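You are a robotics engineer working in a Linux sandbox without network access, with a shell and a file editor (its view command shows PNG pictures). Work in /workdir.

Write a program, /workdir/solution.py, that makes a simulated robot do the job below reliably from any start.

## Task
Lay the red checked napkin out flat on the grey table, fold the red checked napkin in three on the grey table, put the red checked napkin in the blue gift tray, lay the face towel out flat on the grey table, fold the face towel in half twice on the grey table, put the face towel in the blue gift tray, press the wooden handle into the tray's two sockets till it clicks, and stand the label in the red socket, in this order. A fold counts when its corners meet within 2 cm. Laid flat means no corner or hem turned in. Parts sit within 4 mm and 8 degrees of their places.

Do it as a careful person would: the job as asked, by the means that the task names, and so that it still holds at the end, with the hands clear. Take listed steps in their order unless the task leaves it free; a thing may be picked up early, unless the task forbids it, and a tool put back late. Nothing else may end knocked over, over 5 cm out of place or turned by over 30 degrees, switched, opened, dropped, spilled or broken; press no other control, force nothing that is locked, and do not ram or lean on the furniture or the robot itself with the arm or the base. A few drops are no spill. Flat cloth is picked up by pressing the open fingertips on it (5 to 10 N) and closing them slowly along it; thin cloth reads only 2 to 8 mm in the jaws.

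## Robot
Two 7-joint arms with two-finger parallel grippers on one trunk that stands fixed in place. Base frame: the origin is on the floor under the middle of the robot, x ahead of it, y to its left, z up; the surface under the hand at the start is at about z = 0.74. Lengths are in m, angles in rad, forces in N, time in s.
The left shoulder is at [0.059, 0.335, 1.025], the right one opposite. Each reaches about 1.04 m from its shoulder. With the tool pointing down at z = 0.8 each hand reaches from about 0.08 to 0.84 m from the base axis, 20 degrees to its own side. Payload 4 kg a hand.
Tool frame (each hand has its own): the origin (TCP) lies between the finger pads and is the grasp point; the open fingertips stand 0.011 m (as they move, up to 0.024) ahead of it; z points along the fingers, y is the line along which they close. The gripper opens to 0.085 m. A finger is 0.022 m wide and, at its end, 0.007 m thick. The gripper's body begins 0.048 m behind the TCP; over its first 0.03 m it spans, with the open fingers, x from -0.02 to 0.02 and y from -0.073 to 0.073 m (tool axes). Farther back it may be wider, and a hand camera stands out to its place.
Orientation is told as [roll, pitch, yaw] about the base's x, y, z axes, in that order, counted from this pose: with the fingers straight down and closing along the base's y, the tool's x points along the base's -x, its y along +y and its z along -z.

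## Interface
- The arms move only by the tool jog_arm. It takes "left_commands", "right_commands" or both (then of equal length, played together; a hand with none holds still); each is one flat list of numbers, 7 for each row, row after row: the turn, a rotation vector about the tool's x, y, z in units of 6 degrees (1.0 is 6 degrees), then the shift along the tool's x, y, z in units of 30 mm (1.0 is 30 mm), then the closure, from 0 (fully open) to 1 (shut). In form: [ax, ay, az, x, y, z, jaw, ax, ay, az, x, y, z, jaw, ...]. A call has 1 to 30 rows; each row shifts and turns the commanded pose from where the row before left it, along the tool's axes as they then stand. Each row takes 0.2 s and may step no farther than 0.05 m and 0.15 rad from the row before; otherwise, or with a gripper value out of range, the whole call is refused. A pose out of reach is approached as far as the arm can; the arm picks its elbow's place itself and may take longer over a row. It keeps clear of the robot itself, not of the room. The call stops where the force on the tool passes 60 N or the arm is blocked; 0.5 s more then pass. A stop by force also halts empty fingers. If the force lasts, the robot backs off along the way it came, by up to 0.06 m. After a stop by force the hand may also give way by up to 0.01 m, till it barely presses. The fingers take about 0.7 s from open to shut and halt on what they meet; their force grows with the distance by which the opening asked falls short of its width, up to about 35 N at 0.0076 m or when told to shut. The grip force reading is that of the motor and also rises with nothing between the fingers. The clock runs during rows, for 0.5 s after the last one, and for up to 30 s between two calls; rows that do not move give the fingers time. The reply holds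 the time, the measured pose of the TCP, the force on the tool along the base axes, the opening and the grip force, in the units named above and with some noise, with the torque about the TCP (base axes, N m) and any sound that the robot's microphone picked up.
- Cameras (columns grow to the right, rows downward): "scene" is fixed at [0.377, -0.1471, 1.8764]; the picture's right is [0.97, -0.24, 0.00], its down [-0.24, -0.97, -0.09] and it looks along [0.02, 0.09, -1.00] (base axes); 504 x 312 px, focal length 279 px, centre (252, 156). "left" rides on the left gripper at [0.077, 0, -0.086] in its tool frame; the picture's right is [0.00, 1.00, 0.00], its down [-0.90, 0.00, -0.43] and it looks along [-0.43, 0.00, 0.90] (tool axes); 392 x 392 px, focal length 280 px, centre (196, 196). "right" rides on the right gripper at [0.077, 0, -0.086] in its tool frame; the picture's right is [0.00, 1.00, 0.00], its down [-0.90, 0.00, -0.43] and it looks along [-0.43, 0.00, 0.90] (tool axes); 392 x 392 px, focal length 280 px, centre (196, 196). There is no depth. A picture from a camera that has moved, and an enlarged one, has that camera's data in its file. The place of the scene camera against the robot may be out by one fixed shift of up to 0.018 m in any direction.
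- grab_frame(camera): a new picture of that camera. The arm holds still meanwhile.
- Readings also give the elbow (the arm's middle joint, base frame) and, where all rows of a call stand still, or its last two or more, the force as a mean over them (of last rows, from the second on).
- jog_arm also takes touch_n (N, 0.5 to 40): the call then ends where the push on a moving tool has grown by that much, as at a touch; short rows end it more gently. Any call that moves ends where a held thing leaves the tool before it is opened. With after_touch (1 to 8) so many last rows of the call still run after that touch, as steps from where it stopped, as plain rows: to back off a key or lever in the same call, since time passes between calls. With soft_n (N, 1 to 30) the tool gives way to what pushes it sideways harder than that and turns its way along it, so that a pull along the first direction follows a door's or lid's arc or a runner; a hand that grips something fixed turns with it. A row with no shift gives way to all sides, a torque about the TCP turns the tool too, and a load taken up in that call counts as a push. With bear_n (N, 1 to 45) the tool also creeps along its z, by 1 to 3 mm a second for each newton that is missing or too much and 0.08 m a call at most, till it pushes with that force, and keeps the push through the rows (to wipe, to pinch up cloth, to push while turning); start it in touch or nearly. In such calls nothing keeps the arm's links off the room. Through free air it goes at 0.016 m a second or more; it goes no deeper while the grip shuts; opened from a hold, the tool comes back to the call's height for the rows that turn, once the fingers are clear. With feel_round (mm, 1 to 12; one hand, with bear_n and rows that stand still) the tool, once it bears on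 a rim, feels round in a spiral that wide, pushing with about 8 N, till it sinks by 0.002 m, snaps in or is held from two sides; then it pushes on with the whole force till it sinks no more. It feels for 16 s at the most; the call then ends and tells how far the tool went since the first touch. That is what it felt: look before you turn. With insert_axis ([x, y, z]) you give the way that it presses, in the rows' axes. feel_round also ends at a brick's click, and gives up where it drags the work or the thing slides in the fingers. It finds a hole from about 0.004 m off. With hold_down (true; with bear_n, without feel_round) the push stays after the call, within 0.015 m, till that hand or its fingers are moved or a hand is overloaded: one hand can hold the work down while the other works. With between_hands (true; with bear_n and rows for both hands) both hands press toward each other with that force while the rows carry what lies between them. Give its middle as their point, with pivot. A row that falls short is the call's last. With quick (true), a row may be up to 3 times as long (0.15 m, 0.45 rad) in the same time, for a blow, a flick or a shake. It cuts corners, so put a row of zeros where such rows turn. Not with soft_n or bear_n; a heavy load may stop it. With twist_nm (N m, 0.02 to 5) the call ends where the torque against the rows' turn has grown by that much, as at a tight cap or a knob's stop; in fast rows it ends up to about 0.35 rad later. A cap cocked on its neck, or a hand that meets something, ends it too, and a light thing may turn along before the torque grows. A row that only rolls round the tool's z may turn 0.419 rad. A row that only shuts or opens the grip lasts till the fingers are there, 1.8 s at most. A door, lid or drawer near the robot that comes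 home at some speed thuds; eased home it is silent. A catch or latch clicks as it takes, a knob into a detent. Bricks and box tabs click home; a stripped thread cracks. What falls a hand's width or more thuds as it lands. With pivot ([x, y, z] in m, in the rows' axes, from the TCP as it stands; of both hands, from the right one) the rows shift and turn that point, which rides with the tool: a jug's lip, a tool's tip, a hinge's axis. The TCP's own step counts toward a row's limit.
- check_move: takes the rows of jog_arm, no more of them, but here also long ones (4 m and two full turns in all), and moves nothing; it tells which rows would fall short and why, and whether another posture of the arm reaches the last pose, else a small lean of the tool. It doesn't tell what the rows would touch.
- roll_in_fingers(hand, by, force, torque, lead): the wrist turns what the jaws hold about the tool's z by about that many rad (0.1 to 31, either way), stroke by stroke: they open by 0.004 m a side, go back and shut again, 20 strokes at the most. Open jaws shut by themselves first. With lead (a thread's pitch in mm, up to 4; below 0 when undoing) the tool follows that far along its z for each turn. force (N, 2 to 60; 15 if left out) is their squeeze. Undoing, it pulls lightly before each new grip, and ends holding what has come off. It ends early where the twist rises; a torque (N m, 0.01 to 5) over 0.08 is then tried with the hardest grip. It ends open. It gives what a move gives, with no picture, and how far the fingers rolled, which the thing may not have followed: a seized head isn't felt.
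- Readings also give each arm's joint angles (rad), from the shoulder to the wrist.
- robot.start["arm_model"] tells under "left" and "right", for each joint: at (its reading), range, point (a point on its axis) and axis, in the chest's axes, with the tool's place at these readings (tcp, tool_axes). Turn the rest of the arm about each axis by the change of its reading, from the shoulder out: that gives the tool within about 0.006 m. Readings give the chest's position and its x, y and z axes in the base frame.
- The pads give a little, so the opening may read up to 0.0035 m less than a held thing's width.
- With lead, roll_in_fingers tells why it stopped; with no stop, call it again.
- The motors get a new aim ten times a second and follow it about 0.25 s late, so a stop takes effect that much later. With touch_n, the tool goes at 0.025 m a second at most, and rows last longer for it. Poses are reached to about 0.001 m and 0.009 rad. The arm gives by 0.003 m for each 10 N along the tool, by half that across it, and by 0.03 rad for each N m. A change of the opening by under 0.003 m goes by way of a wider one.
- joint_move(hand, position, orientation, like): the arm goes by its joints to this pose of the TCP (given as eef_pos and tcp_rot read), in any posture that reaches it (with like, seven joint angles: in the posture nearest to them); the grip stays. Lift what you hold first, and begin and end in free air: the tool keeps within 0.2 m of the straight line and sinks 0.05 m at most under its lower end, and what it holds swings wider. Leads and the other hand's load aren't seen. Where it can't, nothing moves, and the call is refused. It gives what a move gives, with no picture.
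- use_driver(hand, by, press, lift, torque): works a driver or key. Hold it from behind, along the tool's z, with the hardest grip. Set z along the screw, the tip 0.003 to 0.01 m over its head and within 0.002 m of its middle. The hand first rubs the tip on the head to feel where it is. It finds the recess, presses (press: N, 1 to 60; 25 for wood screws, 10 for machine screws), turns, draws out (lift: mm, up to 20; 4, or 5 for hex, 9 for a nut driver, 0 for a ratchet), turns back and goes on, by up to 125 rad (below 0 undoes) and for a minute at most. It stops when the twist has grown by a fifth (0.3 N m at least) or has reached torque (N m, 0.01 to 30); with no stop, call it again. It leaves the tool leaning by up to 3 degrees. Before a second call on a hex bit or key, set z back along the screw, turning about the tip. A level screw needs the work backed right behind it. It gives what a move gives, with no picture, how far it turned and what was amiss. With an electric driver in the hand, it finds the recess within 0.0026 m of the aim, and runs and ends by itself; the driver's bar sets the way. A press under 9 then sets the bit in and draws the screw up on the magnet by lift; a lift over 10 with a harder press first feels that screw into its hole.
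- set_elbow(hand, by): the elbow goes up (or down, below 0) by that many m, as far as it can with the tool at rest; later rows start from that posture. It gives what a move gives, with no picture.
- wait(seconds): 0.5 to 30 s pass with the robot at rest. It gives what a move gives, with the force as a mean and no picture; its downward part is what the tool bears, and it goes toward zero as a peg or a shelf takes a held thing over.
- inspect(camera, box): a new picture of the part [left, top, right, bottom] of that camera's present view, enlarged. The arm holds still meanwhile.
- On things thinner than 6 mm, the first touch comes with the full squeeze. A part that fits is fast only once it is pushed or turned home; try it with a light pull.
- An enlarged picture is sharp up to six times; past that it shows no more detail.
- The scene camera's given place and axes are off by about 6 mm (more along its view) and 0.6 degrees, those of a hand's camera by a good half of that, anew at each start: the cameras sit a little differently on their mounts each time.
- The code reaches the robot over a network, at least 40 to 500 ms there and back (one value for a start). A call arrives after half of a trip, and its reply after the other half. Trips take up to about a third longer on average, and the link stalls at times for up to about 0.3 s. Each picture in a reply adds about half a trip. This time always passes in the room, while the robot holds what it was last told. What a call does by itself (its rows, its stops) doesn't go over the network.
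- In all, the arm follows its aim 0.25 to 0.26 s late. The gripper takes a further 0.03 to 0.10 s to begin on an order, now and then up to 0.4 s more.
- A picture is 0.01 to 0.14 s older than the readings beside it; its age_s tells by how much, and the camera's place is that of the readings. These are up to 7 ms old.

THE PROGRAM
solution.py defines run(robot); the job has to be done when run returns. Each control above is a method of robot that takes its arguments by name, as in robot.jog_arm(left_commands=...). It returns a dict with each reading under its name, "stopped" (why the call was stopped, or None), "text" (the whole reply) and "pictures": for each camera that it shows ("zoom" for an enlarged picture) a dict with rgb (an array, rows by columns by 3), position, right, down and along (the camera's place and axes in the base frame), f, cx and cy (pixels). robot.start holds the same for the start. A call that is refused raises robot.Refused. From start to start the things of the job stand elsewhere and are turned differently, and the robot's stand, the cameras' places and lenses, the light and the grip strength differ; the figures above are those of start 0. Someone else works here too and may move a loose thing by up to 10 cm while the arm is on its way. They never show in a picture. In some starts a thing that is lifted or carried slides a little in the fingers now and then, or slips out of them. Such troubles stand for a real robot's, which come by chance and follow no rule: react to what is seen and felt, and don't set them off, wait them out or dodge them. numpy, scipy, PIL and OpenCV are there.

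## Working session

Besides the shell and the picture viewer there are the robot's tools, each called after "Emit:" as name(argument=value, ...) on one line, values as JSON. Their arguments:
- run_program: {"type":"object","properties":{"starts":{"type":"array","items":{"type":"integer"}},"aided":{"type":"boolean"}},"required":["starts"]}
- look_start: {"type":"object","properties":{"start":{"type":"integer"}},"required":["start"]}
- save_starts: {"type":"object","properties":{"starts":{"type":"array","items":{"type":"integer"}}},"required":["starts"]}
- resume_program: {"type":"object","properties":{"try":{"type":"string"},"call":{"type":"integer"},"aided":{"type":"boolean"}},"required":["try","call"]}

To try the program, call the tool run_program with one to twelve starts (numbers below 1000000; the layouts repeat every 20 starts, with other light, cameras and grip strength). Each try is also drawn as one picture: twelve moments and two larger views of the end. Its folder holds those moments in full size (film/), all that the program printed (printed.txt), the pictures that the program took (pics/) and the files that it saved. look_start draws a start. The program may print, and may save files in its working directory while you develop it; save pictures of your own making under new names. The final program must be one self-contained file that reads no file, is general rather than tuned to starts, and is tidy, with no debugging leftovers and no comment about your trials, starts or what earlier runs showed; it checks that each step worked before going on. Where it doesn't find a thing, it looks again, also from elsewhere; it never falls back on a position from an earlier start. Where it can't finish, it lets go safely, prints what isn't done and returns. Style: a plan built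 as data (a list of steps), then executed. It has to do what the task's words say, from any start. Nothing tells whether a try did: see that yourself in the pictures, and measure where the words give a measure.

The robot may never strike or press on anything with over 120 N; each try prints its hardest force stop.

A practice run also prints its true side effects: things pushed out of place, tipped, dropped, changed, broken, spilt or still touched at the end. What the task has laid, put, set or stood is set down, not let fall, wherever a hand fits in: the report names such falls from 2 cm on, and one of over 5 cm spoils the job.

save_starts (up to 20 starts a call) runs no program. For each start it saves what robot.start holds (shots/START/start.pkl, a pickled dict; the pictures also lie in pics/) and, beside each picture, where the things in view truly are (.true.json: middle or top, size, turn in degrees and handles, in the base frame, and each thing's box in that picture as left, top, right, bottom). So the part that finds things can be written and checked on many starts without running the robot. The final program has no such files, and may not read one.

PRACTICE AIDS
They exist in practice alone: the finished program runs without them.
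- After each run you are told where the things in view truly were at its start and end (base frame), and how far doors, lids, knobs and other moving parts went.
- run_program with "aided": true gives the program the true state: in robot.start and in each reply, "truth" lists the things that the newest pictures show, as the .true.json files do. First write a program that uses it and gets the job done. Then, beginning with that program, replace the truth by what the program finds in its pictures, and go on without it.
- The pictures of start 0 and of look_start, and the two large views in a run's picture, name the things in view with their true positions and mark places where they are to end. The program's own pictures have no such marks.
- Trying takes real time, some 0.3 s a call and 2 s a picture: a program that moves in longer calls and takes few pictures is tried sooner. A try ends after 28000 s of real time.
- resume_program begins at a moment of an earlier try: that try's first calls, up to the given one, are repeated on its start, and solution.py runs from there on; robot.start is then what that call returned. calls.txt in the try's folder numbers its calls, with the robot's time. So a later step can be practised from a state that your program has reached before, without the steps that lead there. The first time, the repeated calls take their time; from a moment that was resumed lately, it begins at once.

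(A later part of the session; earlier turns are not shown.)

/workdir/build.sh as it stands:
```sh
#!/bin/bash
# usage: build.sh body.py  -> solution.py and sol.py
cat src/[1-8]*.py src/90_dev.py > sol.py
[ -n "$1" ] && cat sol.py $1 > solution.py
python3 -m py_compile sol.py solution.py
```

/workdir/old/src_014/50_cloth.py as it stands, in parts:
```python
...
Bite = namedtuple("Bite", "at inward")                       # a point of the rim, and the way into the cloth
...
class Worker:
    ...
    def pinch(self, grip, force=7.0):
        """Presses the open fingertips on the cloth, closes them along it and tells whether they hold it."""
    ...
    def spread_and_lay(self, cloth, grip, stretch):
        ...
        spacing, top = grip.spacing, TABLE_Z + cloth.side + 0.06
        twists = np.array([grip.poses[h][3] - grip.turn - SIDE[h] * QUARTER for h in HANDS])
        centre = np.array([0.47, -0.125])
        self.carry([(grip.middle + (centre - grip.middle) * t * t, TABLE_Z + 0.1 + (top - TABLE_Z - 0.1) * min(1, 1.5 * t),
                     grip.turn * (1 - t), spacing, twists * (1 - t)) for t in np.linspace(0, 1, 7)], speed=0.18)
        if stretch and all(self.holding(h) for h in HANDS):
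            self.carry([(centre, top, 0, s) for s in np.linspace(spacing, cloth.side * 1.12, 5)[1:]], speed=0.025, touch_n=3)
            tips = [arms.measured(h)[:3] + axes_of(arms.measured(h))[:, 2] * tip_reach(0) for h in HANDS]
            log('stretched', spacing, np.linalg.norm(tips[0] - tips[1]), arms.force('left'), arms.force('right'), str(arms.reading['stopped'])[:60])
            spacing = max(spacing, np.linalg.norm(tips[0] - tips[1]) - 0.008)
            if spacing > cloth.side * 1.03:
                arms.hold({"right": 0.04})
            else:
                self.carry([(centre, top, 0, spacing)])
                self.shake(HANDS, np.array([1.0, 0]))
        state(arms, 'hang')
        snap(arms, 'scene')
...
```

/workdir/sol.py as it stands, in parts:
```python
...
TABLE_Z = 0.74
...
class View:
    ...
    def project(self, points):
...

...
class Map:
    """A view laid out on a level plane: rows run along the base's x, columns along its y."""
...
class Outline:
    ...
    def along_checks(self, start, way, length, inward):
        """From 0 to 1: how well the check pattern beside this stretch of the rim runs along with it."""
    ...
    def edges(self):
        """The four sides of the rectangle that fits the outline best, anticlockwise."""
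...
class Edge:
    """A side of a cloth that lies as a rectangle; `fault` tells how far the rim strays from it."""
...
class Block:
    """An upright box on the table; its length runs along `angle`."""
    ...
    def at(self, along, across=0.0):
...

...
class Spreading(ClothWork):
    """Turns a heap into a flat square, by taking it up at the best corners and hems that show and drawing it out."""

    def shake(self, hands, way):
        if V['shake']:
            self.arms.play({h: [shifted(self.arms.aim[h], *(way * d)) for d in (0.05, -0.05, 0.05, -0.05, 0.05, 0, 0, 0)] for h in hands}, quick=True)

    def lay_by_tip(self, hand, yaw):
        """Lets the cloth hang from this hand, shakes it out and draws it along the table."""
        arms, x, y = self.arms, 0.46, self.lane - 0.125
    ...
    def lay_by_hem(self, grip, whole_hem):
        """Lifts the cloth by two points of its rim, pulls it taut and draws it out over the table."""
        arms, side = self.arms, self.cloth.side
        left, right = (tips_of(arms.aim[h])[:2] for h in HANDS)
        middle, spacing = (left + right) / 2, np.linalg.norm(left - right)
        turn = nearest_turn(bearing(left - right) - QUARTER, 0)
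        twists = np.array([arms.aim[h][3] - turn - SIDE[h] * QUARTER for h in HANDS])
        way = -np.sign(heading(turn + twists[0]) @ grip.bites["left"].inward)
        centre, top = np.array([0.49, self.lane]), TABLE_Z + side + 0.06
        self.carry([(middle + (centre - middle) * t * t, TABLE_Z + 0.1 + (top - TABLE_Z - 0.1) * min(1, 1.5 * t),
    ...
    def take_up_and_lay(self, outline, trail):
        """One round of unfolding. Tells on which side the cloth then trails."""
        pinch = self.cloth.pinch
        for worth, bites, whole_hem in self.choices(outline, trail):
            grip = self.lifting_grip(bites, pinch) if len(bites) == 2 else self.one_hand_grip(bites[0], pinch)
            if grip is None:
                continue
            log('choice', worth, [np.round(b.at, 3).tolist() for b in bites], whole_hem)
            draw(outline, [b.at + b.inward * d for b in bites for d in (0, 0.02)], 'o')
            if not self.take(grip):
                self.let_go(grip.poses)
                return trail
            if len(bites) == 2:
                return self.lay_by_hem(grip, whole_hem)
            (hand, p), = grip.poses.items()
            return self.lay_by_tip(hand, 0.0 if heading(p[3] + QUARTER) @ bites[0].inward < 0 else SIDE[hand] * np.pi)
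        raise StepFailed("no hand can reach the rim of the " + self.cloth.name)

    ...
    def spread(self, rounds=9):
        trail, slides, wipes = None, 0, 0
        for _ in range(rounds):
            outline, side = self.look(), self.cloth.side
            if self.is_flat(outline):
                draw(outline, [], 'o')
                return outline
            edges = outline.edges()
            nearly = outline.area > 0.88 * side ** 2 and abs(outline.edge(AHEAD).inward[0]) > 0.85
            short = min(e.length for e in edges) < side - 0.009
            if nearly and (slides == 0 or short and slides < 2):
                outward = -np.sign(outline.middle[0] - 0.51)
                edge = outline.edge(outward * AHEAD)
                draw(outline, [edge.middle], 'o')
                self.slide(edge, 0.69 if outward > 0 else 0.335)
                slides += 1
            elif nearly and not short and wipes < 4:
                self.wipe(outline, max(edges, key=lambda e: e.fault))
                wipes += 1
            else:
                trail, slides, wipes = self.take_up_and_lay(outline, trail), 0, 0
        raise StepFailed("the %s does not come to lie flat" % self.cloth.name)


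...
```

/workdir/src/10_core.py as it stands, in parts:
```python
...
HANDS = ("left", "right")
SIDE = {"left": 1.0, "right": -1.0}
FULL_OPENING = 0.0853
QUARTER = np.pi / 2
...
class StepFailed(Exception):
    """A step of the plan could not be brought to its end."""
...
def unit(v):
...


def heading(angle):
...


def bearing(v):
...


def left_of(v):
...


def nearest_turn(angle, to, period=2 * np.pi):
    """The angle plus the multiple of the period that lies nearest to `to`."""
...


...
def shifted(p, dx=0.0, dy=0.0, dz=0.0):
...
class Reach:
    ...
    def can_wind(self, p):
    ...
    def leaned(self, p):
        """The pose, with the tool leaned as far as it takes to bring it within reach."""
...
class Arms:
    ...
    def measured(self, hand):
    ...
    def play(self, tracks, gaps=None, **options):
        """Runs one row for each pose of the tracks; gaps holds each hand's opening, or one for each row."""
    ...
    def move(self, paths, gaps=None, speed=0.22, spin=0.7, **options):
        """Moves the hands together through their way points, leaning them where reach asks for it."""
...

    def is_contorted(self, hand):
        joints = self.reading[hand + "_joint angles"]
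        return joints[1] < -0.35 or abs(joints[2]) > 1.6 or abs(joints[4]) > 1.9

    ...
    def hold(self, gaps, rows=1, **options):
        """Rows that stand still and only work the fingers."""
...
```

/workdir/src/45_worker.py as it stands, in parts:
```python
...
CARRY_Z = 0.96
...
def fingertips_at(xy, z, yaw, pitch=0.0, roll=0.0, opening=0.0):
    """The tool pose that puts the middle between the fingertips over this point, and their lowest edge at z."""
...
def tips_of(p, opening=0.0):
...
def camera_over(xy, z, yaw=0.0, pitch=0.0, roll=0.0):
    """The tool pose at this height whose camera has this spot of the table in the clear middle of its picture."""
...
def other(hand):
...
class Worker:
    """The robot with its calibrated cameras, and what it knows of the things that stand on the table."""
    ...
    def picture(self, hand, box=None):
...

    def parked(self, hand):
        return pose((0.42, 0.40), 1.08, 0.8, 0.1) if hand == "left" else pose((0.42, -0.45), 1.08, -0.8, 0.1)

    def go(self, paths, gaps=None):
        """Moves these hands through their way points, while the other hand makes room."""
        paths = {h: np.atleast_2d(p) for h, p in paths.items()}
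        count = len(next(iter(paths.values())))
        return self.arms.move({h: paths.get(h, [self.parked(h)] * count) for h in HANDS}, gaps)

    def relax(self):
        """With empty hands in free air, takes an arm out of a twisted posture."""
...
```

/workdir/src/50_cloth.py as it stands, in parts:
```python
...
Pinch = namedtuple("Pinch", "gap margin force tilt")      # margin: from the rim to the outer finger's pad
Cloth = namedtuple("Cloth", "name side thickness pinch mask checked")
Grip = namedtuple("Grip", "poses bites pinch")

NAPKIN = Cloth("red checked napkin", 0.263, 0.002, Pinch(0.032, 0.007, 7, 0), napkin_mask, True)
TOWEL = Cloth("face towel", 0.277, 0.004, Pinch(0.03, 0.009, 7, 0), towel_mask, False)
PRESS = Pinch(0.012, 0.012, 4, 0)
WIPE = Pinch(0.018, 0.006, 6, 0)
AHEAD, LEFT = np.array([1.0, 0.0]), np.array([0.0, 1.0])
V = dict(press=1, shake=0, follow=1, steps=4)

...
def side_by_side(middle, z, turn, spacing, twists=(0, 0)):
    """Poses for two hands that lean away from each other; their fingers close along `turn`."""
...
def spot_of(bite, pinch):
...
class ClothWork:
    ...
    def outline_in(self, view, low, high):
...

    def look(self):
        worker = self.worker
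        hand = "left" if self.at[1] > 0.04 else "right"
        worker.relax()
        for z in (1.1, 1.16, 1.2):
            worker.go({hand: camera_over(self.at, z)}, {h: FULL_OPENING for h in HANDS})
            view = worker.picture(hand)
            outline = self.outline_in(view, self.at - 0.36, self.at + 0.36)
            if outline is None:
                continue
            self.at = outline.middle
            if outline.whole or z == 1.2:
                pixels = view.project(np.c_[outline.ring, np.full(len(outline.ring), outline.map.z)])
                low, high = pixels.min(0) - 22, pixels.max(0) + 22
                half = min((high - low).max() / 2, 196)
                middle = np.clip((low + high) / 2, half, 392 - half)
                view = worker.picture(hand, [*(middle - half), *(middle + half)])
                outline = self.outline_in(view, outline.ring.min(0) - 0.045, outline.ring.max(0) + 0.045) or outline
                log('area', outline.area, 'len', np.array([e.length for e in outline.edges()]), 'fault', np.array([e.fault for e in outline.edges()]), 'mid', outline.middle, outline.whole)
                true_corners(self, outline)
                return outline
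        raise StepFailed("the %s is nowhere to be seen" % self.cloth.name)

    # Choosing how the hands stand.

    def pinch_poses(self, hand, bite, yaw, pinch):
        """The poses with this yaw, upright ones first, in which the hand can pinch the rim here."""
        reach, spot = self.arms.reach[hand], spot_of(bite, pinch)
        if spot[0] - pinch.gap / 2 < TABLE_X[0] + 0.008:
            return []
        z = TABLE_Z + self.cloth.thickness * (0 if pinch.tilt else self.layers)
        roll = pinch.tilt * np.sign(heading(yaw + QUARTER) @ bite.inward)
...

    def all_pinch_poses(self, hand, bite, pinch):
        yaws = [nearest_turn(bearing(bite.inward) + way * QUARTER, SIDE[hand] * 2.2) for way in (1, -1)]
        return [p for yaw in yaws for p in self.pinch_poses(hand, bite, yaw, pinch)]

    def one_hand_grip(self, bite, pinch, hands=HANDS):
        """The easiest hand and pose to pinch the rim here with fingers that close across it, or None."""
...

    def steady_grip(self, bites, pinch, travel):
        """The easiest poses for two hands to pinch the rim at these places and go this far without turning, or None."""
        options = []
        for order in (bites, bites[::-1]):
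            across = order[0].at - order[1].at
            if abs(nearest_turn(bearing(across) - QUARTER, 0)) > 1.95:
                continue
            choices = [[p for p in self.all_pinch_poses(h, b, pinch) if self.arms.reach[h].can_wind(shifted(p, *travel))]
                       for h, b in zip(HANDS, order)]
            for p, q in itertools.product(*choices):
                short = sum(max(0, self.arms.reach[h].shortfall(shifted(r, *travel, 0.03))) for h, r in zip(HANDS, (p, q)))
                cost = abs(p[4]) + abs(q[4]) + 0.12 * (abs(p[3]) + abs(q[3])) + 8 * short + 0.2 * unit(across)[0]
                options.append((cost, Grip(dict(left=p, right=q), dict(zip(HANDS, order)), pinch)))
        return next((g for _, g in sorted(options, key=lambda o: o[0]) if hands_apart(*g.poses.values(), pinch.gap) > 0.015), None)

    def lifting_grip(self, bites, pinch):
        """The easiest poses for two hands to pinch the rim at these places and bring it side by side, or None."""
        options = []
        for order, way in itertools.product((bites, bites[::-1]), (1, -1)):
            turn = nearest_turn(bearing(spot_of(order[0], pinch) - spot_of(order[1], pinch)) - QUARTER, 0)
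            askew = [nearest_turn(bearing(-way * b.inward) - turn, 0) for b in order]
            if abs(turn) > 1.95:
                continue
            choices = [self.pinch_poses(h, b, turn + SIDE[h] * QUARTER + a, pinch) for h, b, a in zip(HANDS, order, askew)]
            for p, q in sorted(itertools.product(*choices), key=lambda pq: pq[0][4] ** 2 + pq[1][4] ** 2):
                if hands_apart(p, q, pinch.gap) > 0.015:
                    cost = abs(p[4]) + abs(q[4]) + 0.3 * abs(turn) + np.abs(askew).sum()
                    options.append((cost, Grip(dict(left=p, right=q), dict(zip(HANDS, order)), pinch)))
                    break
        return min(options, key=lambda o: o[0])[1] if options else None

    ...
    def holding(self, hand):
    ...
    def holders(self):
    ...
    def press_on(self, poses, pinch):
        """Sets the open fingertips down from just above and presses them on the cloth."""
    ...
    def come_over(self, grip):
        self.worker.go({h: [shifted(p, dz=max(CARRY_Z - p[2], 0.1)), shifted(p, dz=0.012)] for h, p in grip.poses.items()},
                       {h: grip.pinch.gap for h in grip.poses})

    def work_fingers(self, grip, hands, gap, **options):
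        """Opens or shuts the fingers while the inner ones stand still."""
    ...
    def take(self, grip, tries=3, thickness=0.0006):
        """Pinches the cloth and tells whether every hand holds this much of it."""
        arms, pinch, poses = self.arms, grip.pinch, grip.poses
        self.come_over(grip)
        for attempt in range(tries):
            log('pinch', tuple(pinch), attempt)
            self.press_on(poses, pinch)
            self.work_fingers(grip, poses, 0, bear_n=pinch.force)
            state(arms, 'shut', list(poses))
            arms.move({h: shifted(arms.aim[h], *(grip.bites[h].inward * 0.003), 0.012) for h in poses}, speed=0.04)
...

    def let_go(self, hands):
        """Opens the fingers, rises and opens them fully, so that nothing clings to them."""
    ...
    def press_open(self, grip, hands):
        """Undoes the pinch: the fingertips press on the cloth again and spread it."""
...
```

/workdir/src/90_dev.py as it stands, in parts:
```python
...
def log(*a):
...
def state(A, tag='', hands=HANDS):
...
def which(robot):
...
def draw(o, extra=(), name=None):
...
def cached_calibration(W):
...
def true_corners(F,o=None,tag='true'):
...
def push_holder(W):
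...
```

View /workdir/tmp/m.png

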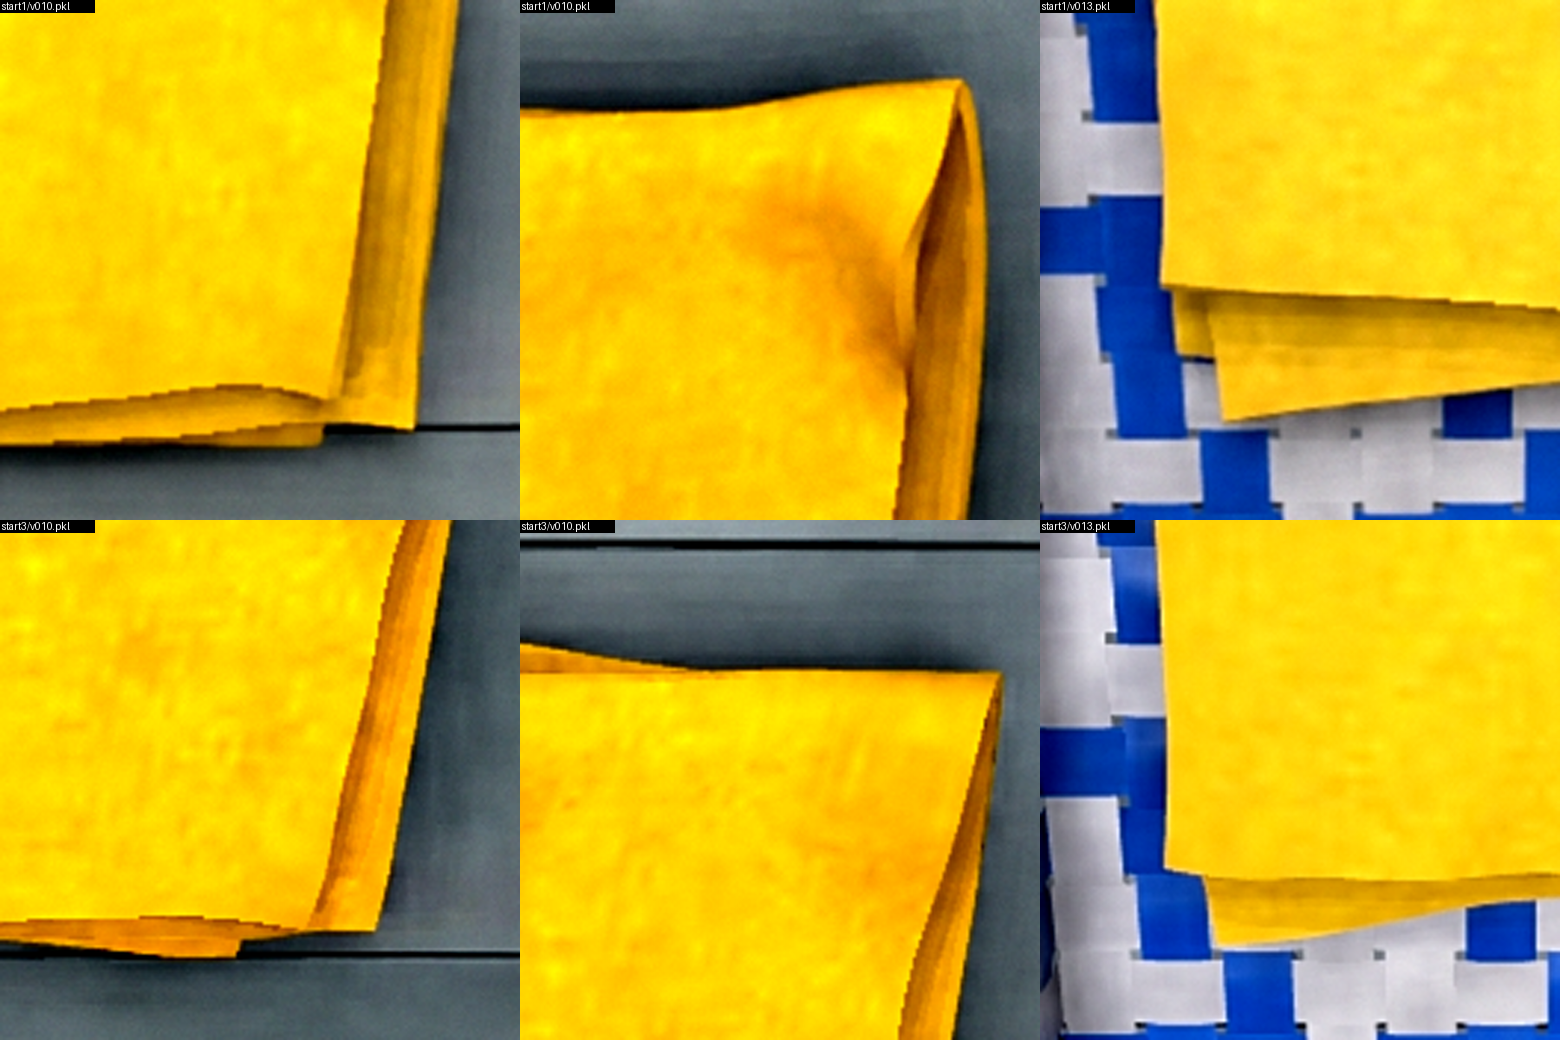

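```bash
cd /workdir && cp -r src old/src_019 && cp body.py old/body_019.py && python3 - <<'E'
import re
def sub(f,a,b):
    s=open(f).read(); assert a in s,(f,a); open(f,'w').write(s.replace(a,b))
sub('src/45_worker.py','''        paths = {h: np.atleast_2d(p) for h, p in paths.items()}
        count = len(next(iter(paths.values())))
        return self.arms.move({h: paths.get(h, [self.parked(h)] * count) for h in HANDS}, gaps)
''','''        arms, paths = self.arms, {h: np.atleast_2d(p) for h, p in paths.items()}
        count = len(next(iter(paths.values())))
        arms.move({h: paths.get(h, [self.parked(h)] * count) for h in HANDS}, gaps)
        for step in range(count):
            for hand in HANDS[::-1]:
                if hand in paths and not arms.arrived(hand, paths[hand][-1]):
                    arms.move({hand: paths[hand][step]}, gaps)
        return all(arms.arrived(h, p[-1]) for h, p in paths.items())
''')
sub('src/45_worker.py','''"""Moves these hands through their way points, while the other hand makes room."""''','''"""Moves these hands through their way points, one after the other if need be, while an idle hand makes room."""''')
sub('src/10_core.py','''    def is_contorted(self''','''    def arrived(self, hand, p):
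        return np.linalg.norm(self.aim[hand][:3] - p[:3]) < 0.005 and abs(self.aim[hand][3] - p[3]) < 0.06

    def is_contorted(self''')
sub('src/50_cloth.py','''            if abs(turn) > 1.95:
                continue
            choices''','''            if abs(turn) > 1.95 or np.abs(askew).sum() > 3.3:
                continue
            choices''')
sub('src/50_cloth.py','''        self.worker.go({h: [shifted(p, dz=max(CARRY_Z - p[2], 0.1)), shifted(p, dz=0.012)] for h, p in grip.poses.items()},
                       {h: grip.pinch.gap for h in grip.poses})''','''        return self.worker.go({h: [shifted(p, dz=max(CARRY_Z - p[2], 0.1)), shifted(p, dz=0.012)] for h, p in grip.poses.items()},
                              {h: grip.pinch.gap for h in grip.poses})''')
sub('src/50_cloth.py','''        self.come_over(grip)
        for attempt''','''        if not self.come_over(grip):
            return False
        for attempt''')
s=open('src/50_cloth.py').read()
a=s.index('    def look(self):'); b=s.index('    # Choosing how the hands stand.')
s=s[:a]+'''    def sighted(self):
        """The cloth's outline, seen whole and enlarged from above the place where it is thought to lie, or None."""
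        worker = self.worker
        for z in (1.1, 1.16, 1.2):
            hand = "left" if self.at[1] > 0.04 else "right"
            worker.go({hand: camera_over(self.at, z)}, {h: FULL_OPENING for h in HANDS})
            view = worker.picture(hand)
            outline = self.outline_in(view, self.at - 0.36, self.at + 0.36)
            if outline is None:
                return None
            self.at = np.clip(outline.middle, (0.34, -0.6), (0.76, 0.42))
            if outline.whole:
                pixels = view.project(np.c_[outline.ring, np.full(len(outline.ring), outline.map.z)])
                low, high = pixels.min(0) - 22, pixels.max(0) + 22
                half = min((high - low).max() / 2, 196)
                middle = np.clip((low + high) / 2, half, 392 - half)
                view = worker.picture(hand, [*(middle - half), *(middle + half)])
                return self.outline_in(view, outline.ring.min(0) - 0.045, outline.ring.max(0) + 0.045) or outline
        return None

    def wipe_hands(self):
        """Draws each open hand low over the table, so that cloth that clings to it comes off."""
        for hand in HANDS:
            spots = [fingertips_at((x, self.lane + dy), TABLE_Z + z, SIDE[hand] * 1.2, pitch) for x, dy, z, pitch in
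                     ((0.4, 0, 0.25, 0), (0.42, 0, 0.03, 0), (0.5, 0.06, 0.03, 0.4), (0.56, -0.06, 0.03, -0.4), (0.62, 0, 0.03, 0), (0.6, 0, 0.25, 0))]
            self.worker.go({hand: spots}, {hand: FULL_OPENING})

    def look(self):
        """Finds the cloth where it was left, or else anywhere on the table."""
        self.worker.relax()
        places = [self.at, (0.5, self.lane), (0.52, 0.22), (0.5, -0.42)]
        for attempt, place in enumerate(places * 2):
            if attempt == len(places):
                self.wipe_hands()
            self.at = np.array(place)
            outline = self.sighted()
            if outline is not None:
                log('area', outline.area, 'len', np.array([e.length for e in outline.edges()]), 'fault', np.array([e.fault for e in outline.edges()]), 'mid', outline.middle, outline.whole)
                true_corners(self, outline)
                return outline
        raise StepFailed("the %s is nowhere to be seen" % self.cloth.name)

'''+s[b:]
s=s.replace("V = dict(press=1, shake=0, follow=1, steps=4)","V = dict()").replace("WIPE = Pinch(0.018, 0.006, 6, 0)\n","")
s=s.replace('''    def all_pinch_poses(self, hand, bite, pinch):
        yaws = [nearest_turn(bearing(bite.inward) + way * QUARTER, SIDE[hand] * 2.2) for way in (1, -1)]''','''    def all_pinch_poses(self, hand, bite, pinch):
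        yaws = [nearest_turn(bearing(bite.inward) + way * QUARTER, SIDE[hand] * 2.2) for way in (1, -1)]''')
s=s.replace('''    def steady_grip(self, bites, pinch, travel):
        """The easiest poses for two hands to pinch the rim at these places and go this far without turning, or None."""''','''    def steady_grip(self, bites, pinch, travel, turn=0.0):
        """The easiest poses for two hands to pinch the rim at these places, then go this far and turn this much, or None."""''')
s=s.replace("can_wind(shifted(p, *travel))]","can_wind(p + [*travel, 0, turn, 0, 0])]")
open('src/50_cloth.py','w').write(s)
E
cat > src/52_spread.py <<'E'


Lay = namedtuple("Lay", "trail tip trust")    # where a laid cloth trails; the tip it was held by, and if that is a corner


class Spreading(ClothWork):
    """Turns a heap into a flat square, by taking it up at the best corners and hems that show and drawing it out."""

    def __init__(self, worker, cloth):
        super().__init__(worker, cloth)
        self.chance = np.random.default_rng(0)

    def shake(self, hands, way):
        self.arms.play({h: [shifted(self.arms.aim[h], *(way * d)) for d in (0.05, -0.05, 0.05, -0.05, 0.05, 0, 0, 0)] for h in hands}, quick=True)

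    def settle(self, hands):
        self.arms.hold({h: 0 for h in hands}, 4)

    def lay_by_tip(self, hand, yaw, trust):
        """Lets the cloth hang from this hand and draws it along the table."""
        arms, x, y = self.arms, 0.45, self.lane - 0.16
        here = arms.aim[hand]
        length = self.cloth.side * 1.41 - 0.045
        start = fingertips_at((x, y), TABLE_Z + length + 0.02, yaw)
        arms.move({hand: [shifted(here, dz=np.clip(start[2] - here[2], 0, 0.15)),
                          np.r_[here[:2] * 0.7 + start[:2] * 0.3, start[2] + 0.03, here[3] * 0.7 + yaw * 0.3, 0, 0],
                          shifted(start, dz=0.03)]}, speed=0.2)
        state(arms, 'hang', [hand])
        if self.holding(hand) and self.cloth.limp and V['tipshake']:
            self.shake([hand], AHEAD)
        if self.holding(hand):
            self.settle([hand])
            arms.move({hand: [start] + [fingertips_at((x, y + length * np.sin(t)), TABLE_Z + 0.012 + (length + 0.008) * (1 - t / QUARTER), yaw)
                                        for t in np.linspace(0, QUARTER, 6)[1:]]}, speed=0.14)
        self.at = np.array([x, self.lane + 0.02])
        trust *= self.holding(hand)
        self.let_go([hand])
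        return Lay(-LEFT, np.array([x, y + length + 0.02]), trust)

    def carry(self, stations, **options):
        poses = [side_by_side(np.array(s[0]), *s[1:]) for s in stations]
        return self.arms.move({h: [p[h] for p in poses] for h in HANDS}, **options)

    def spacing(self):
        return np.linalg.norm(tips_of(self.arms.measured("left")) - tips_of(self.arms.measured("right")))

    def lay_by_hem(self, grip, whole_hem):
        """Lifts the cloth by two points of its rim, pulls it taut and draws it out over the table."""
        arms, side = self.arms, self.cloth.side
        left, right = (tips_of(arms.aim[h])[:2] for h in HANDS)
        middle, spacing = (left + right) / 2, np.linalg.norm(left - right)
        turn = nearest_turn(bearing(left - right) - QUARTER, 0)
        twists = np.array([arms.aim[h][3] - turn - SIDE[h] * QUARTER for h in HANDS])
        way = -np.sign(heading(turn + twists[0]) @ grip.bites["left"].inward)
        start, end = (0.34, 0.65) if way > 0 else (0.68, 0.36 if whole_hem else 0.385)
        centre, top = np.array([0.49, self.lane]), TABLE_Z + side + 0.06
        self.carry([(middle + (centre - middle) * t * t, TABLE_Z + 0.1 + (top - TABLE_Z - 0.1) * min(1, 1.5 * t),
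                     turn * (1 - t), spacing, twists * (1 - t)) for t in np.linspace(0, 1, 7)], speed=0.18)
        if not whole_hem and len(self.holders()) == 2:
            self.carry([(centre, top, 0, s) for s in np.linspace(spacing, side * 1.04, 5)[1:]], speed=0.025, touch_n=3)
            log('stretched', spacing, self.spacing())
            spacing = self.spacing() - 0.008
            if spacing > side * 0.98:
                arms.hold({"right": 0.06})
            else:
                self.carry([(centre, top, 0, spacing)])
        state(arms, 'hang')
        if len(self.holders()) == 2 and self.cloth.limp and V['hemshake']:
            self.shake(HANDS, AHEAD)
        if len(self.holders()) == 2:
            self.carry([((start, self.lane), top, 0, spacing)], speed=0.15)
            self.settle(HANDS)
        if len(self.holders()) == 2:
            path = [(start + (end - start) * np.sin(t), 0.02 + (side - 0.02) * (1 - t / QUARTER)) for t in np.linspace(0, QUARTER, 6)]
            self.carry([((x, self.lane), TABLE_Z + z, 0, spacing) for x, z in path + [(end, self.cloth.thickness + 0.005)]], speed=0.13)
            state(arms, 'down')
        held = self.holders()
        if len(held) == 1 and arms.aim[held[0]][2] > TABLE_Z + 0.06:
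            arms.move({other(held[0]): self.worker.parked(other(held[0]))}, {other(held[0]): FULL_OPENING})
            return self.lay_by_tip(held[0], 0.0, 0.6)
        self.at = np.array([0.5, self.lane])
        if len(held) == 2:
            self.press_open(grip, HANDS)
        self.let_go(HANDS)
        return Lay(-way * AHEAD, None, 0.0)

    def choices(self, outline, lay):
        """Ways to take the cloth up: (worth, bites, whether they hold a whole hem, trust that the first is a corner)."""
        side = self.cloth.side

        def hem(corner, k, length):
            inward = left_of(corner.ways[k]) * (1, -1)[k]
            return outline.along_checks(corner.at, corner.ways[k], max(length, 0.02), inward) if self.cloth.checked else 0.85

        def deep(corner):
            return Bite(corner.at + corner.inward * 0.012, corner.inward)

        corners, found, trust = outline.corners, [], {}
        spread = np.clip((outline.area / side ** 2 - 0.3) / 0.3, 0, 1)
        held = min(corners, key=lambda c: np.linalg.norm(c.at - lay.tip)) if lay and lay.trust and corners else None
        for c in corners:
            lag = (outline.ring @ lay.trail).max() - c.at @ lay.trail if lay else 0.1
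            trust[c] = c.squareness * np.sqrt(hem(c, 0, min(c.lengths[0], 0.045)) * hem(c, 1, min(c.lengths[1], 0.045)))
            trust[c] = max(trust[c], 0.1, 0.35 * (lag < 0.01 and lay.tip is not None))
            worth = 0.05 + 0.25 * trust[c] + 0.04 * (outline.middle - c.at) @ c.inward / side
            if c is held and np.linalg.norm(c.at - lay.tip) < 0.04:
                trust[c] = max(trust[c], 0.85 * lay.trust)
                worth = 0.03 + 0.2 * trust[c]
            found.append((worth * (1 - 0.8 * spread), [deep(c)], False, trust[c]))
        for c in corners:
            for k, (run, length) in enumerate(zip(c.runs, c.lengths)):
                if 0.11 < length < side + 0.02:
                    way = unit(run[-1] - c.at)
                    inward = left_of(way) * (1, -1)[k]
                    partner = max([trust[d] for d in corners if np.linalg.norm(d.at - run[-1]) < 0.02], default=0)
                    share = min(length / side, 1)
                    worth = np.sqrt(trust[c] * hem(c, k, length)) * (0.05 + 0.65 * share + 0.5 * partner * share ** 4)
                    found.append((worth, [Bite(c.at + way * d, inward) for d in (0.016, length - 0.016)], share > 0.96, trust[c]))
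        for c, d in itertools.combinations(corners, 2):
            span = np.linalg.norm(c.at - d.at) / side
            if 0.45 < span < 1.03:
                found.append(((0.45 + 0.4 * span) * trust[c] * trust[d], [deep(c), deep(d)], False, trust[c]))
        return [f for f in found if len(f[1]) == 1 or outline.area > 0.26 * side ** 2]

    def best_grip(self, outline, lay):
        """The most promising choice that the hands can reach. A little chance keeps it from repeating a vain one."""
        def rank(choice):
            across = abs(unit(choice[1][0].at - choice[1][-1].at) @ AHEAD)
            return -choice[0] * (1 - 0.25 * across ** 2) * self.chance.uniform(0.85, 1.15)

        for worth, bites, whole_hem, trust in sorted(self.choices(outline, lay), key=rank):
            grip = self.lifting_grip(bites, self.cloth.pinch) if len(bites) == 2 else self.one_hand_grip(bites[0], self.cloth.pinch)
            if grip is not None:
                log('choice', worth, [np.round(b.at, 3).tolist() for b in bites], whole_hem, trust)
                draw(outline, [b.at + b.inward * d for b in bites for d in (0, 0.02)], 'o')
                return grip, whole_hem, trust
        raise StepFailed("no hand can reach the rim of the " + self.cloth.name)

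    def take_up_and_lay(self, outline, lay):
        """One round of unfolding."""
        grip, whole_hem, trust = self.best_grip(outline, lay)
        if not self.take(grip):
            self.let_go(grip.poses)
            return None
        if len(grip.poses) == 2:
            return self.lay_by_hem(grip, whole_hem)
        (hand, p), = grip.poses.items()
        yaw = 0.0 if heading(p[3] + QUARTER) @ grip.bites[hand].inward < 0 else np.pi
        if lay and lay.tip is not None and np.linalg.norm(lay.tip - p[:2]) < 0.07:
            yaw = self.chance.uniform(0.6, 2.6)
        return self.lay_by_tip(hand, SIDE[hand] * max(yaw, 0.3 * (hand == "right")), trust)

    def slide(self, edge):
        """Draws the cloth over the table by fingertips pressed on one hem, which pulls out pleats and sets it square."""
        arms, outward = self.arms, -np.sign(edge.inward[0])
        goal = np.array([0.685 if outward > 0 else 0.335, self.lane])
        grip = self.steady_grip(edge.bites(0.025), PRESS, goal - edge.middle)
        draw(self._o, [edge.middle], 'o')
        if grip is None or not self.come_over(grip):
            return
        self.press_on(grip.poses, PRESS)
        ends = {h: goal + SIDE[h] * LEFT * (edge.length / 2 - 0.023) for h in HANDS}
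        arms.move({h: shifted(arms.aim[h], *(spot_of(Bite(ends[h], -outward * AHEAD), PRESS) - spot_of(b, PRESS)))
                   for h, b in grip.bites.items()}, speed=0.05, bear_n=PRESS.force)
        state(arms, 'slid')
        arms.move({h: shifted(arms.aim[h], dz=0.12) for h in HANDS})
        self.at = self.at + goal - edge.middle

    def is_flat(self, outline):
        side = self.cloth.side
        return outline.area > 0.97 * side ** 2 and all(abs(e.length - side) < 0.01 and e.fault < 0.0085 for e in outline.edges())

    def is_in_lane(self, outline):
        return abs(outline.edge(AHEAD).inward[1]) < 0.2 and abs(outline.middle[1] - self.lane) < 0.035 and 0.46 < outline.middle[0] < 0.56

    def spread(self, rounds=40):
        """Goes on until the cloth lies flat and square in the lane, and tells its outline."""
        lay, slid, self.layers = None, False, 1
        for _ in range(rounds):
            outline = self._o = self.look()
            flat = self.is_flat(outline)
            if flat and self.is_in_lane(outline):
                draw(outline, [], 'o')
                return outline
            if self.arms.reading['time'] > V['limit']: break
            trail = lay.trail if lay and lay.tip is None else AHEAD * np.sign(0.51 - outline.middle[0]) if flat else None
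            if not slid and trail is not None and outline.area > 0.8 * self.cloth.side ** 2 and abs(outline.edge(trail).inward[1]) < 0.5:
                self.slide(outline.edge(trail))
                slid = True
            else:
                lay, slid = self.take_up_and_lay(outline, lay), False
        raise StepFailed("the %s does not come to lie flat" % self.cloth.name)
E
cat > src/54_fold.py <<'E'


RIDGE = 0.018                                 # how high a pinch stands up between the fingers
HEM_SCOOP = Pinch(0.045, -0.006, 8, 0.13)     # the outer finger stands on the table and sweeps up all the layers
STRIP_SCOOP = Pinch(0.045, -0.006, 8, 0.08)
SQUARE_SCOOP = Pinch(0.05, -0.008, 8, 0.25)
TRAY_FLOOR = 0.743


class Folding(Spreading):
    """Folds a flat cloth and brings it into the tray."""

    def take_or_leave(self, grip, thickness=0.0006):
        """Pinches the cloth with this grip; failing that, leaves it as it lay."""
        if grip is None:
            return False
        log('fold', tuple(grip.pinch), np.round(list(grip.poses.values()), 2).tolist())
        if self.take(grip, thickness=thickness):
            return True
        if self.holders():
            self.press_open(grip, self.holders())
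        self.let_go(grip.poses)
        return False

    def glide(self, grip, lines, path, speed=0.08):
        """Goes through (way, height) along each hand's line (start, direction); tells whether the cloth is still held."""
        self.arms.move({h: [fingertips_at(start + way * s, TABLE_Z + z, *grip.poses[h][3:5]) for s, z in path]
                        for h, (start, way) in lines.items()}, speed=speed)
        return len(self.holders()) == 2

    def lines_across(self, outline, edge, grip, shear=0.0):
        """For each hand, the line from its place on this edge to the matching place on the opposite one."""
        lines = {}
        for hand, bite in grip.bites.items():
            start, end = (min((b.at for b in e.bites(0.0155)), key=lambda at: abs((at - bite.at) @ edge.way))
                          for e in (edge, outline.edge(edge.inward)))
            lines[hand] = start, (end + shear * LEFT - start) / self.cloth.side
        return lines

    def release(self, hands, outward, sweep):
        """Opens the fingers, and lets the inner one tip the standing fold outward."""
        arms = self.arms
        arms.hold({h: 0.02 if sweep else 0.05 for h in hands})
        if sweep:
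            arms.move({h: shifted(arms.aim[h], *(outward * sweep)) for h in hands}, speed=0.05)
        arms.move({h: shifted(arms.aim[h], dz=0.14) for h in hands})

    def fold_in_half(self, outline, edge, pinch, thickness, beyond, shear):
        side, level = self.cloth.side, self.cloth.thickness * self.layers * 2
        grip = self.steady_grip(edge.bites(0.014), pinch, edge.inward * (side - 2 * (pinch.margin + pinch.gap)))
        if not self.take_or_leave(grip, thickness):
            return False
        radius = side / 2 - pinch.margin - pinch.gap
        self.glide(grip, self.lines_across(outline, edge, grip, shear),
                   [(side / 2 + beyond - radius * np.cos(t), level + max(0.004, 0.7 * radius * np.sin(t))) for t in np.linspace(0, np.pi, 9)[1:]])
        state(self.arms, 'down')
        self.release(HANDS, edge.inward, 0)
        self.layers *= 2
        self.at = outline.middle + edge.inward * side / 4
        return True

    def hem_below(self, hand, start, way):
        """How far along this line the cloth on the table begins, seen from the hand that holds its upper part."""
        here = tips_of(self.arms.aim[hand])[:2]
        m = Map(self.worker.picture(hand), TABLE_Z + 0.002, (here[0] - 0.13, here[0] + 0.13), (here[1] - 0.13, here[1] + 0.13))
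        points = m.place(np.argwhere(self.cloth.mask(m))) - start
        aside = np.abs(points @ left_of(unit(way)))
        firsts = [(points[np.abs(aside - d) < 0.001] @ way).min(initial=1.0) / (way @ way) for d in np.arange(0.016, 0.06, 0.002)]
        return float(np.percentile(firsts, 35))

    def fold_in_three(self, outline):
        """Lifts the cloth at a third of its length, lays the long part out and folds back over it with the short part tucked in."""
        third, edge = self.cloth.side / 3, outline.edge(AHEAD)
        grip = self.steady_grip(edge.bites(0.014), Pinch(2 * RIDGE, third - RIDGE, 7, 0), edge.inward * 0.07)
        if not self.take_or_leave(grip):
            return False
        lines, drop = self.lines_across(outline, edge, grip), third - RIDGE
        first = edge.middle[0] - 0.535
        if self.glide(grip, lines, [(third + RIDGE, 0.06), (first, third + drop + 0.014)], 0.1):
            self.settle(HANDS)
            self.glide(grip, lines, [(first + 0.004, third + drop + 0.004), (first + third + 0.016, drop), (first + 0.045, 0.052)], 0.06)
        if len(self.holders()) == 2:
            hems = {h: self.hem_below(h, *lines[h]) for h in HANDS}
            log('# hems', np.array(list(hems.values())) - first)
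            lines = {h: (start + way * np.clip(hems[h], first - 0.03, first + 0.02), way) for h, (start, way) in lines.items()}
            self.glide(grip, lines, [(RIDGE + 0.012, 0.03), (RIDGE + V['meet'], 3 * self.cloth.thickness + 0.003)], 0.06)
        state(self.arms, 'down')
        self.release(HANDS, -edge.inward, V['sweep'])
        self.layers = 3
        self.at = edge.middle + edge.inward * (first + third / 2)
        return True

    def strip_into_tray(self, outline, tray):
        """Lets the strip hang from both hands by its closed edge, turns it to run along the tray and lays it across the floor."""
        arms, edge = self.arms, outline.edge(-AHEAD)
        turn = nearest_turn(tray.angle - bearing(edge.way), QUARTER, np.pi)
        grip = self.steady_grip(edge.bites(0.02), STRIP_SCOOP, np.array([0.0, -0.15]), turn + 0.3)
        if not self.take_or_leave(grip, 0.004):
            return False
        tips = {h: tips_of(arms.aim[h])[:2] for h in HANDS}
        middle, half = (tips["left"] + tips["right"]) / 2, (tips["left"] - tips["right"]) / 2
        drop, outward = self.cloth.side / 3 - 0.036, -heading(tray.angle + QUARTER)
        touch, high = tray.at(-0.015, 0.05), tray.top + drop + 0.04
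        stations = [(middle + edge.inward * 0.03, 0, TABLE_Z + drop + 0.01), (middle + edge.inward * 0.03, 0, high)]
        stations += [(middle + (touch - middle) * t ** 2, t, high) for t in np.linspace(0, 1, 7)[1:]]
        stations += [(touch, 1, TRAY_FLOOR + drop + 0.025), (touch + outward * (drop + 0.012), 1, TRAY_FLOOR + 0.022),
                     (touch + outward * (drop + 0.02), 1, TRAY_FLOOR + 0.011)]
        paths = {}
        for hand in HANDS:
            paths[hand] = []
            for centre, t, z in stations:
                xy = centre + SIDE[hand] * (np.linalg.norm(half) - 0.001) * heading(bearing(half) + turn * t)
                paths[hand].append(self.worker.reaching(hand, xy, z, arms.aim[hand][3] + turn * t, arms.aim[hand][4] * (1 - t)))
        arms.move({h: p[:-2] for h, p in paths.items()}, speed=0.12, spin=0.45)
        state(arms, 'hang')
        self.settle(HANDS)
        arms.move({h: p[-2:] for h, p in paths.items()}, speed=0.06)
        state(arms, 'down')
        self.release(HANDS, outward, V['traysweep'])
        arms.move({"left": [shifted(arms.aim["left"], 0, 0.2, 0.06)], "right": [shifted(arms.aim["right"], dz=0.1)]})
        self.at = tray.middle
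        return True

    def square_into_tray(self, outline, tray):
        """Lets the folded cloth hang by its last crease and lays it along the tray."""
        arms, hand, edge = self.arms, "right", outline.edge(-LEFT)
        grip = self.one_hand_grip(Bite(edge.middle, edge.inward), SQUARE_SCOOP._replace(tilt=V['tilt']), [hand])
        if not self.take_or_leave(grip, 0.008):
            return False
        here = arms.aim[hand]
        drop = self.cloth.side / 2 - grip.pinch.gap - grip.pinch.margin
        way = -np.sign(heading(here[3] + QUARTER) @ edge.inward)
        yaw, floor = tray.angle - QUARTER, TRAY_FLOOR + 0.008
        start, touch = tips_of(here)[:2], -way * (self.cloth.side / 4 + 0.005)
        path = [fingertips_at(start + edge.inward * drop * (1 - np.cos(t)) * 0.7, TABLE_Z + 0.02 + drop * np.sin(t), here[3]) for t in (0.5, 1, 1.57)]
        path += [shifted(path[-1], dz=0.075), fingertips_at(tray.at(touch), TABLE_Z + drop + 0.095, yaw),
                 fingertips_at(tray.at(touch), floor + drop + 0.03, yaw)]
        arms.move({hand: path}, speed=0.12, spin=0.6)
        self.settle([hand])
        level = floor + 4 * self.cloth.thickness
        arms.move({hand: [fingertips_at(tray.at(touch + way * (drop + 0.015) * np.sin(t)), level + (floor + drop + 0.03 - level) * (1 - t / QUARTER), yaw)
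                          for t in np.linspace(0, QUARTER, 6)[1:]]}, speed=0.07)
        state(arms, 'down', [hand])
        self.work_fingers(grip, [hand], grip.pinch.gap)
        arms.move({hand: shifted(arms.aim[hand], dz=0.15)})
        self.at = tray.middle
        return True
E
python3 - <<'E'
def sub(f,a,b):
    s=open(f).read(); assert a in s,(f,a); open(f,'w').write(s.replace(a,b))
sub('/workdir/src/50_cloth.py','"name side thickness pinch mask checked"','"name side thickness pinch mask checked limp"')
sub('/workdir/src/50_cloth.py','napkin_mask, True)','napkin_mask, True, True)')
sub('/workdir/src/50_cloth.py','towel_mask, False)','towel_mask, False, False)')
sub('/workdir/src/45_worker.py','''    def parked(self''','''    def reaching(self, hand, xy, z, yaw, pitch=0.0):
        """The pose that puts the fingertips here, leaned no more than reach asks for."""
        p = fingertips_at(xy, z, yaw, pitch)
        for _ in range(3):
            p = fingertips_at(xy, z, *self.arms.reach[hand].leaned(p)[3:])
        return p

    def parked(self''')
E
cat > body.py <<'E'
@guarded
def run(robot):
    W=Worker(robot); A=W.arms; k=which(robot)
    cached_calibration(W); push_holder(W)
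    tray=Block((0.5,-0.415),0,0.36,0.2,0.797); W.blocks['gift tray']=tray; W.blocks['sockets']=Block((0.5,-0.415),0,0.02,0.246,0.792)
    F=Folding(W,NAPKIN); F.lane=-0.11; F.layers=3; V['traysweep']=0.025
    class O:
        def edge(s,w): return Edge(np.array([0.44+0.045*k,0.02]),np.array([0.44+0.045*k,-0.243]),np.zeros((3,2)))
    def take(g,thickness):
        log(np.round(list(g.poses.values()),2).tolist()); F.come_over(g); A.hold({h:0 for h in HANDS}); return True
    F.take_or_leave=take
    F.strip_into_tray(O(),tray); state(A,'after'); W.go({'right':camera_over(tray.middle,1.1)}); state(A,'look')
E
./build.sh body.py && python3 mock.py 0 runs/017_start0/v006.pkl; cut -c1-200 /tmp/mock/log.txt | tail -12
```

```text
    0 cached 0
    0 pushed right t 0.0 p [0.729, -0.11, 0.76, -0.0, -0.5, 0.0] err [0.0, 0.0, 0.0, -0.0, -0.0, 0.0] F [0.2, 0.4, 0.9] open 0.0853 q [0.0, 0.3, -0.6, 1.4, 0.2, 1.5, 2.6]  
    0 [[0.45, 0.0, 0.76, 1.57, 0.0, -0.08], [0.45, -0.22, 0.76, -4.71, 0.0, -0.08]]
    0 hang left t 0.0 p [0.373, -0.361, 0.845, 3.142, 0.084, 0.187] err [0.0, -0.0, 0.0, 0.0, -0.0, 0.0] F [0.5, -0.2, 0.9] open 0.002 q [-0.1, 0.3, -0.5, 1.4, 0.1, 1.4, 2.8]  
    0 hang right t 0.0 p [0.595, -0.365, 0.844, -3.142, 0.0, -0.0] err [-0.0, -0.0, 0.0, -0.0, 0.0, -0.0] F [0.2, 0.4, 0.9] open 0.002 q [0.0, 0.3, -0.6, 1.4, 0.2, 1.5, 2.6]  
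    0 down left t 0.0 p [0.371, -0.428, 0.779, 3.142, 0.151, 0.368] err [0.0, -0.0, 0.0, 0.0, 0.0, 0.0] F [0.5, -0.2, 0.9] open 0.002 q [-0.1, 0.3, -0.5, 1.4, 0.1, 1.4, 2.8]  
    0 down right t 0.0 p [0.595, -0.437, 0.778, -3.142, 0.0, -0.0] err [-0.0, -0.0, -0.0, -0.0, 0.0, -0.0] F [0.2, 0.4, 0.9] open 0.002 q [0.0, 0.3, -0.6, 1.4, 0.2, 1.5, 2.6]  
    0 after left t 0.0 p [0.371, -0.253, 0.979, 3.142, 0.194, 0.476] err [0.0, -0.0, -0.0, 0.0, 0.0, 0.0] F [0.5, -0.2, 0.9] open 0.02 q [-0.1, 0.3, -0.5, 1.4, 0.1, 1.4, 2.8]  
    0 after right t 0.0 p [0.595, -0.462, 1.018, -3.142, 0.0, -0.0] err [-0.0, -0.0, -0.0, -0.0, 0.0, -0.0] F [0.2, 0.4, 0.9] open 0.02 q [0.0, 0.3, -0.6, 1.4, 0.2, 1.5, 2.6]  
    0 look left t 0.0 p [0.42, 0.4, 1.08, 0.8, 0.1, -0.0] err [-0.0, 0.0, -0.0, 0.0, -0.0, -0.0] F [0.5, -0.2, 0.9] open 0.02 q [-0.1, 0.3, -0.5, 1.4, 0.1, 1.4, 2.8]  
    0 look right t 0.0 p [0.467, -0.415, 1.1, -0.0, -0.0, 0.0] err [-0.0, 0.0, -0.0, -0.0, -0.0, 0.0] F [0.2, 0.4, 0.9] open 0.02 q [0.0, 0.3, -0.6, 1.4, 0.2, 1.5, 2.6]  
```

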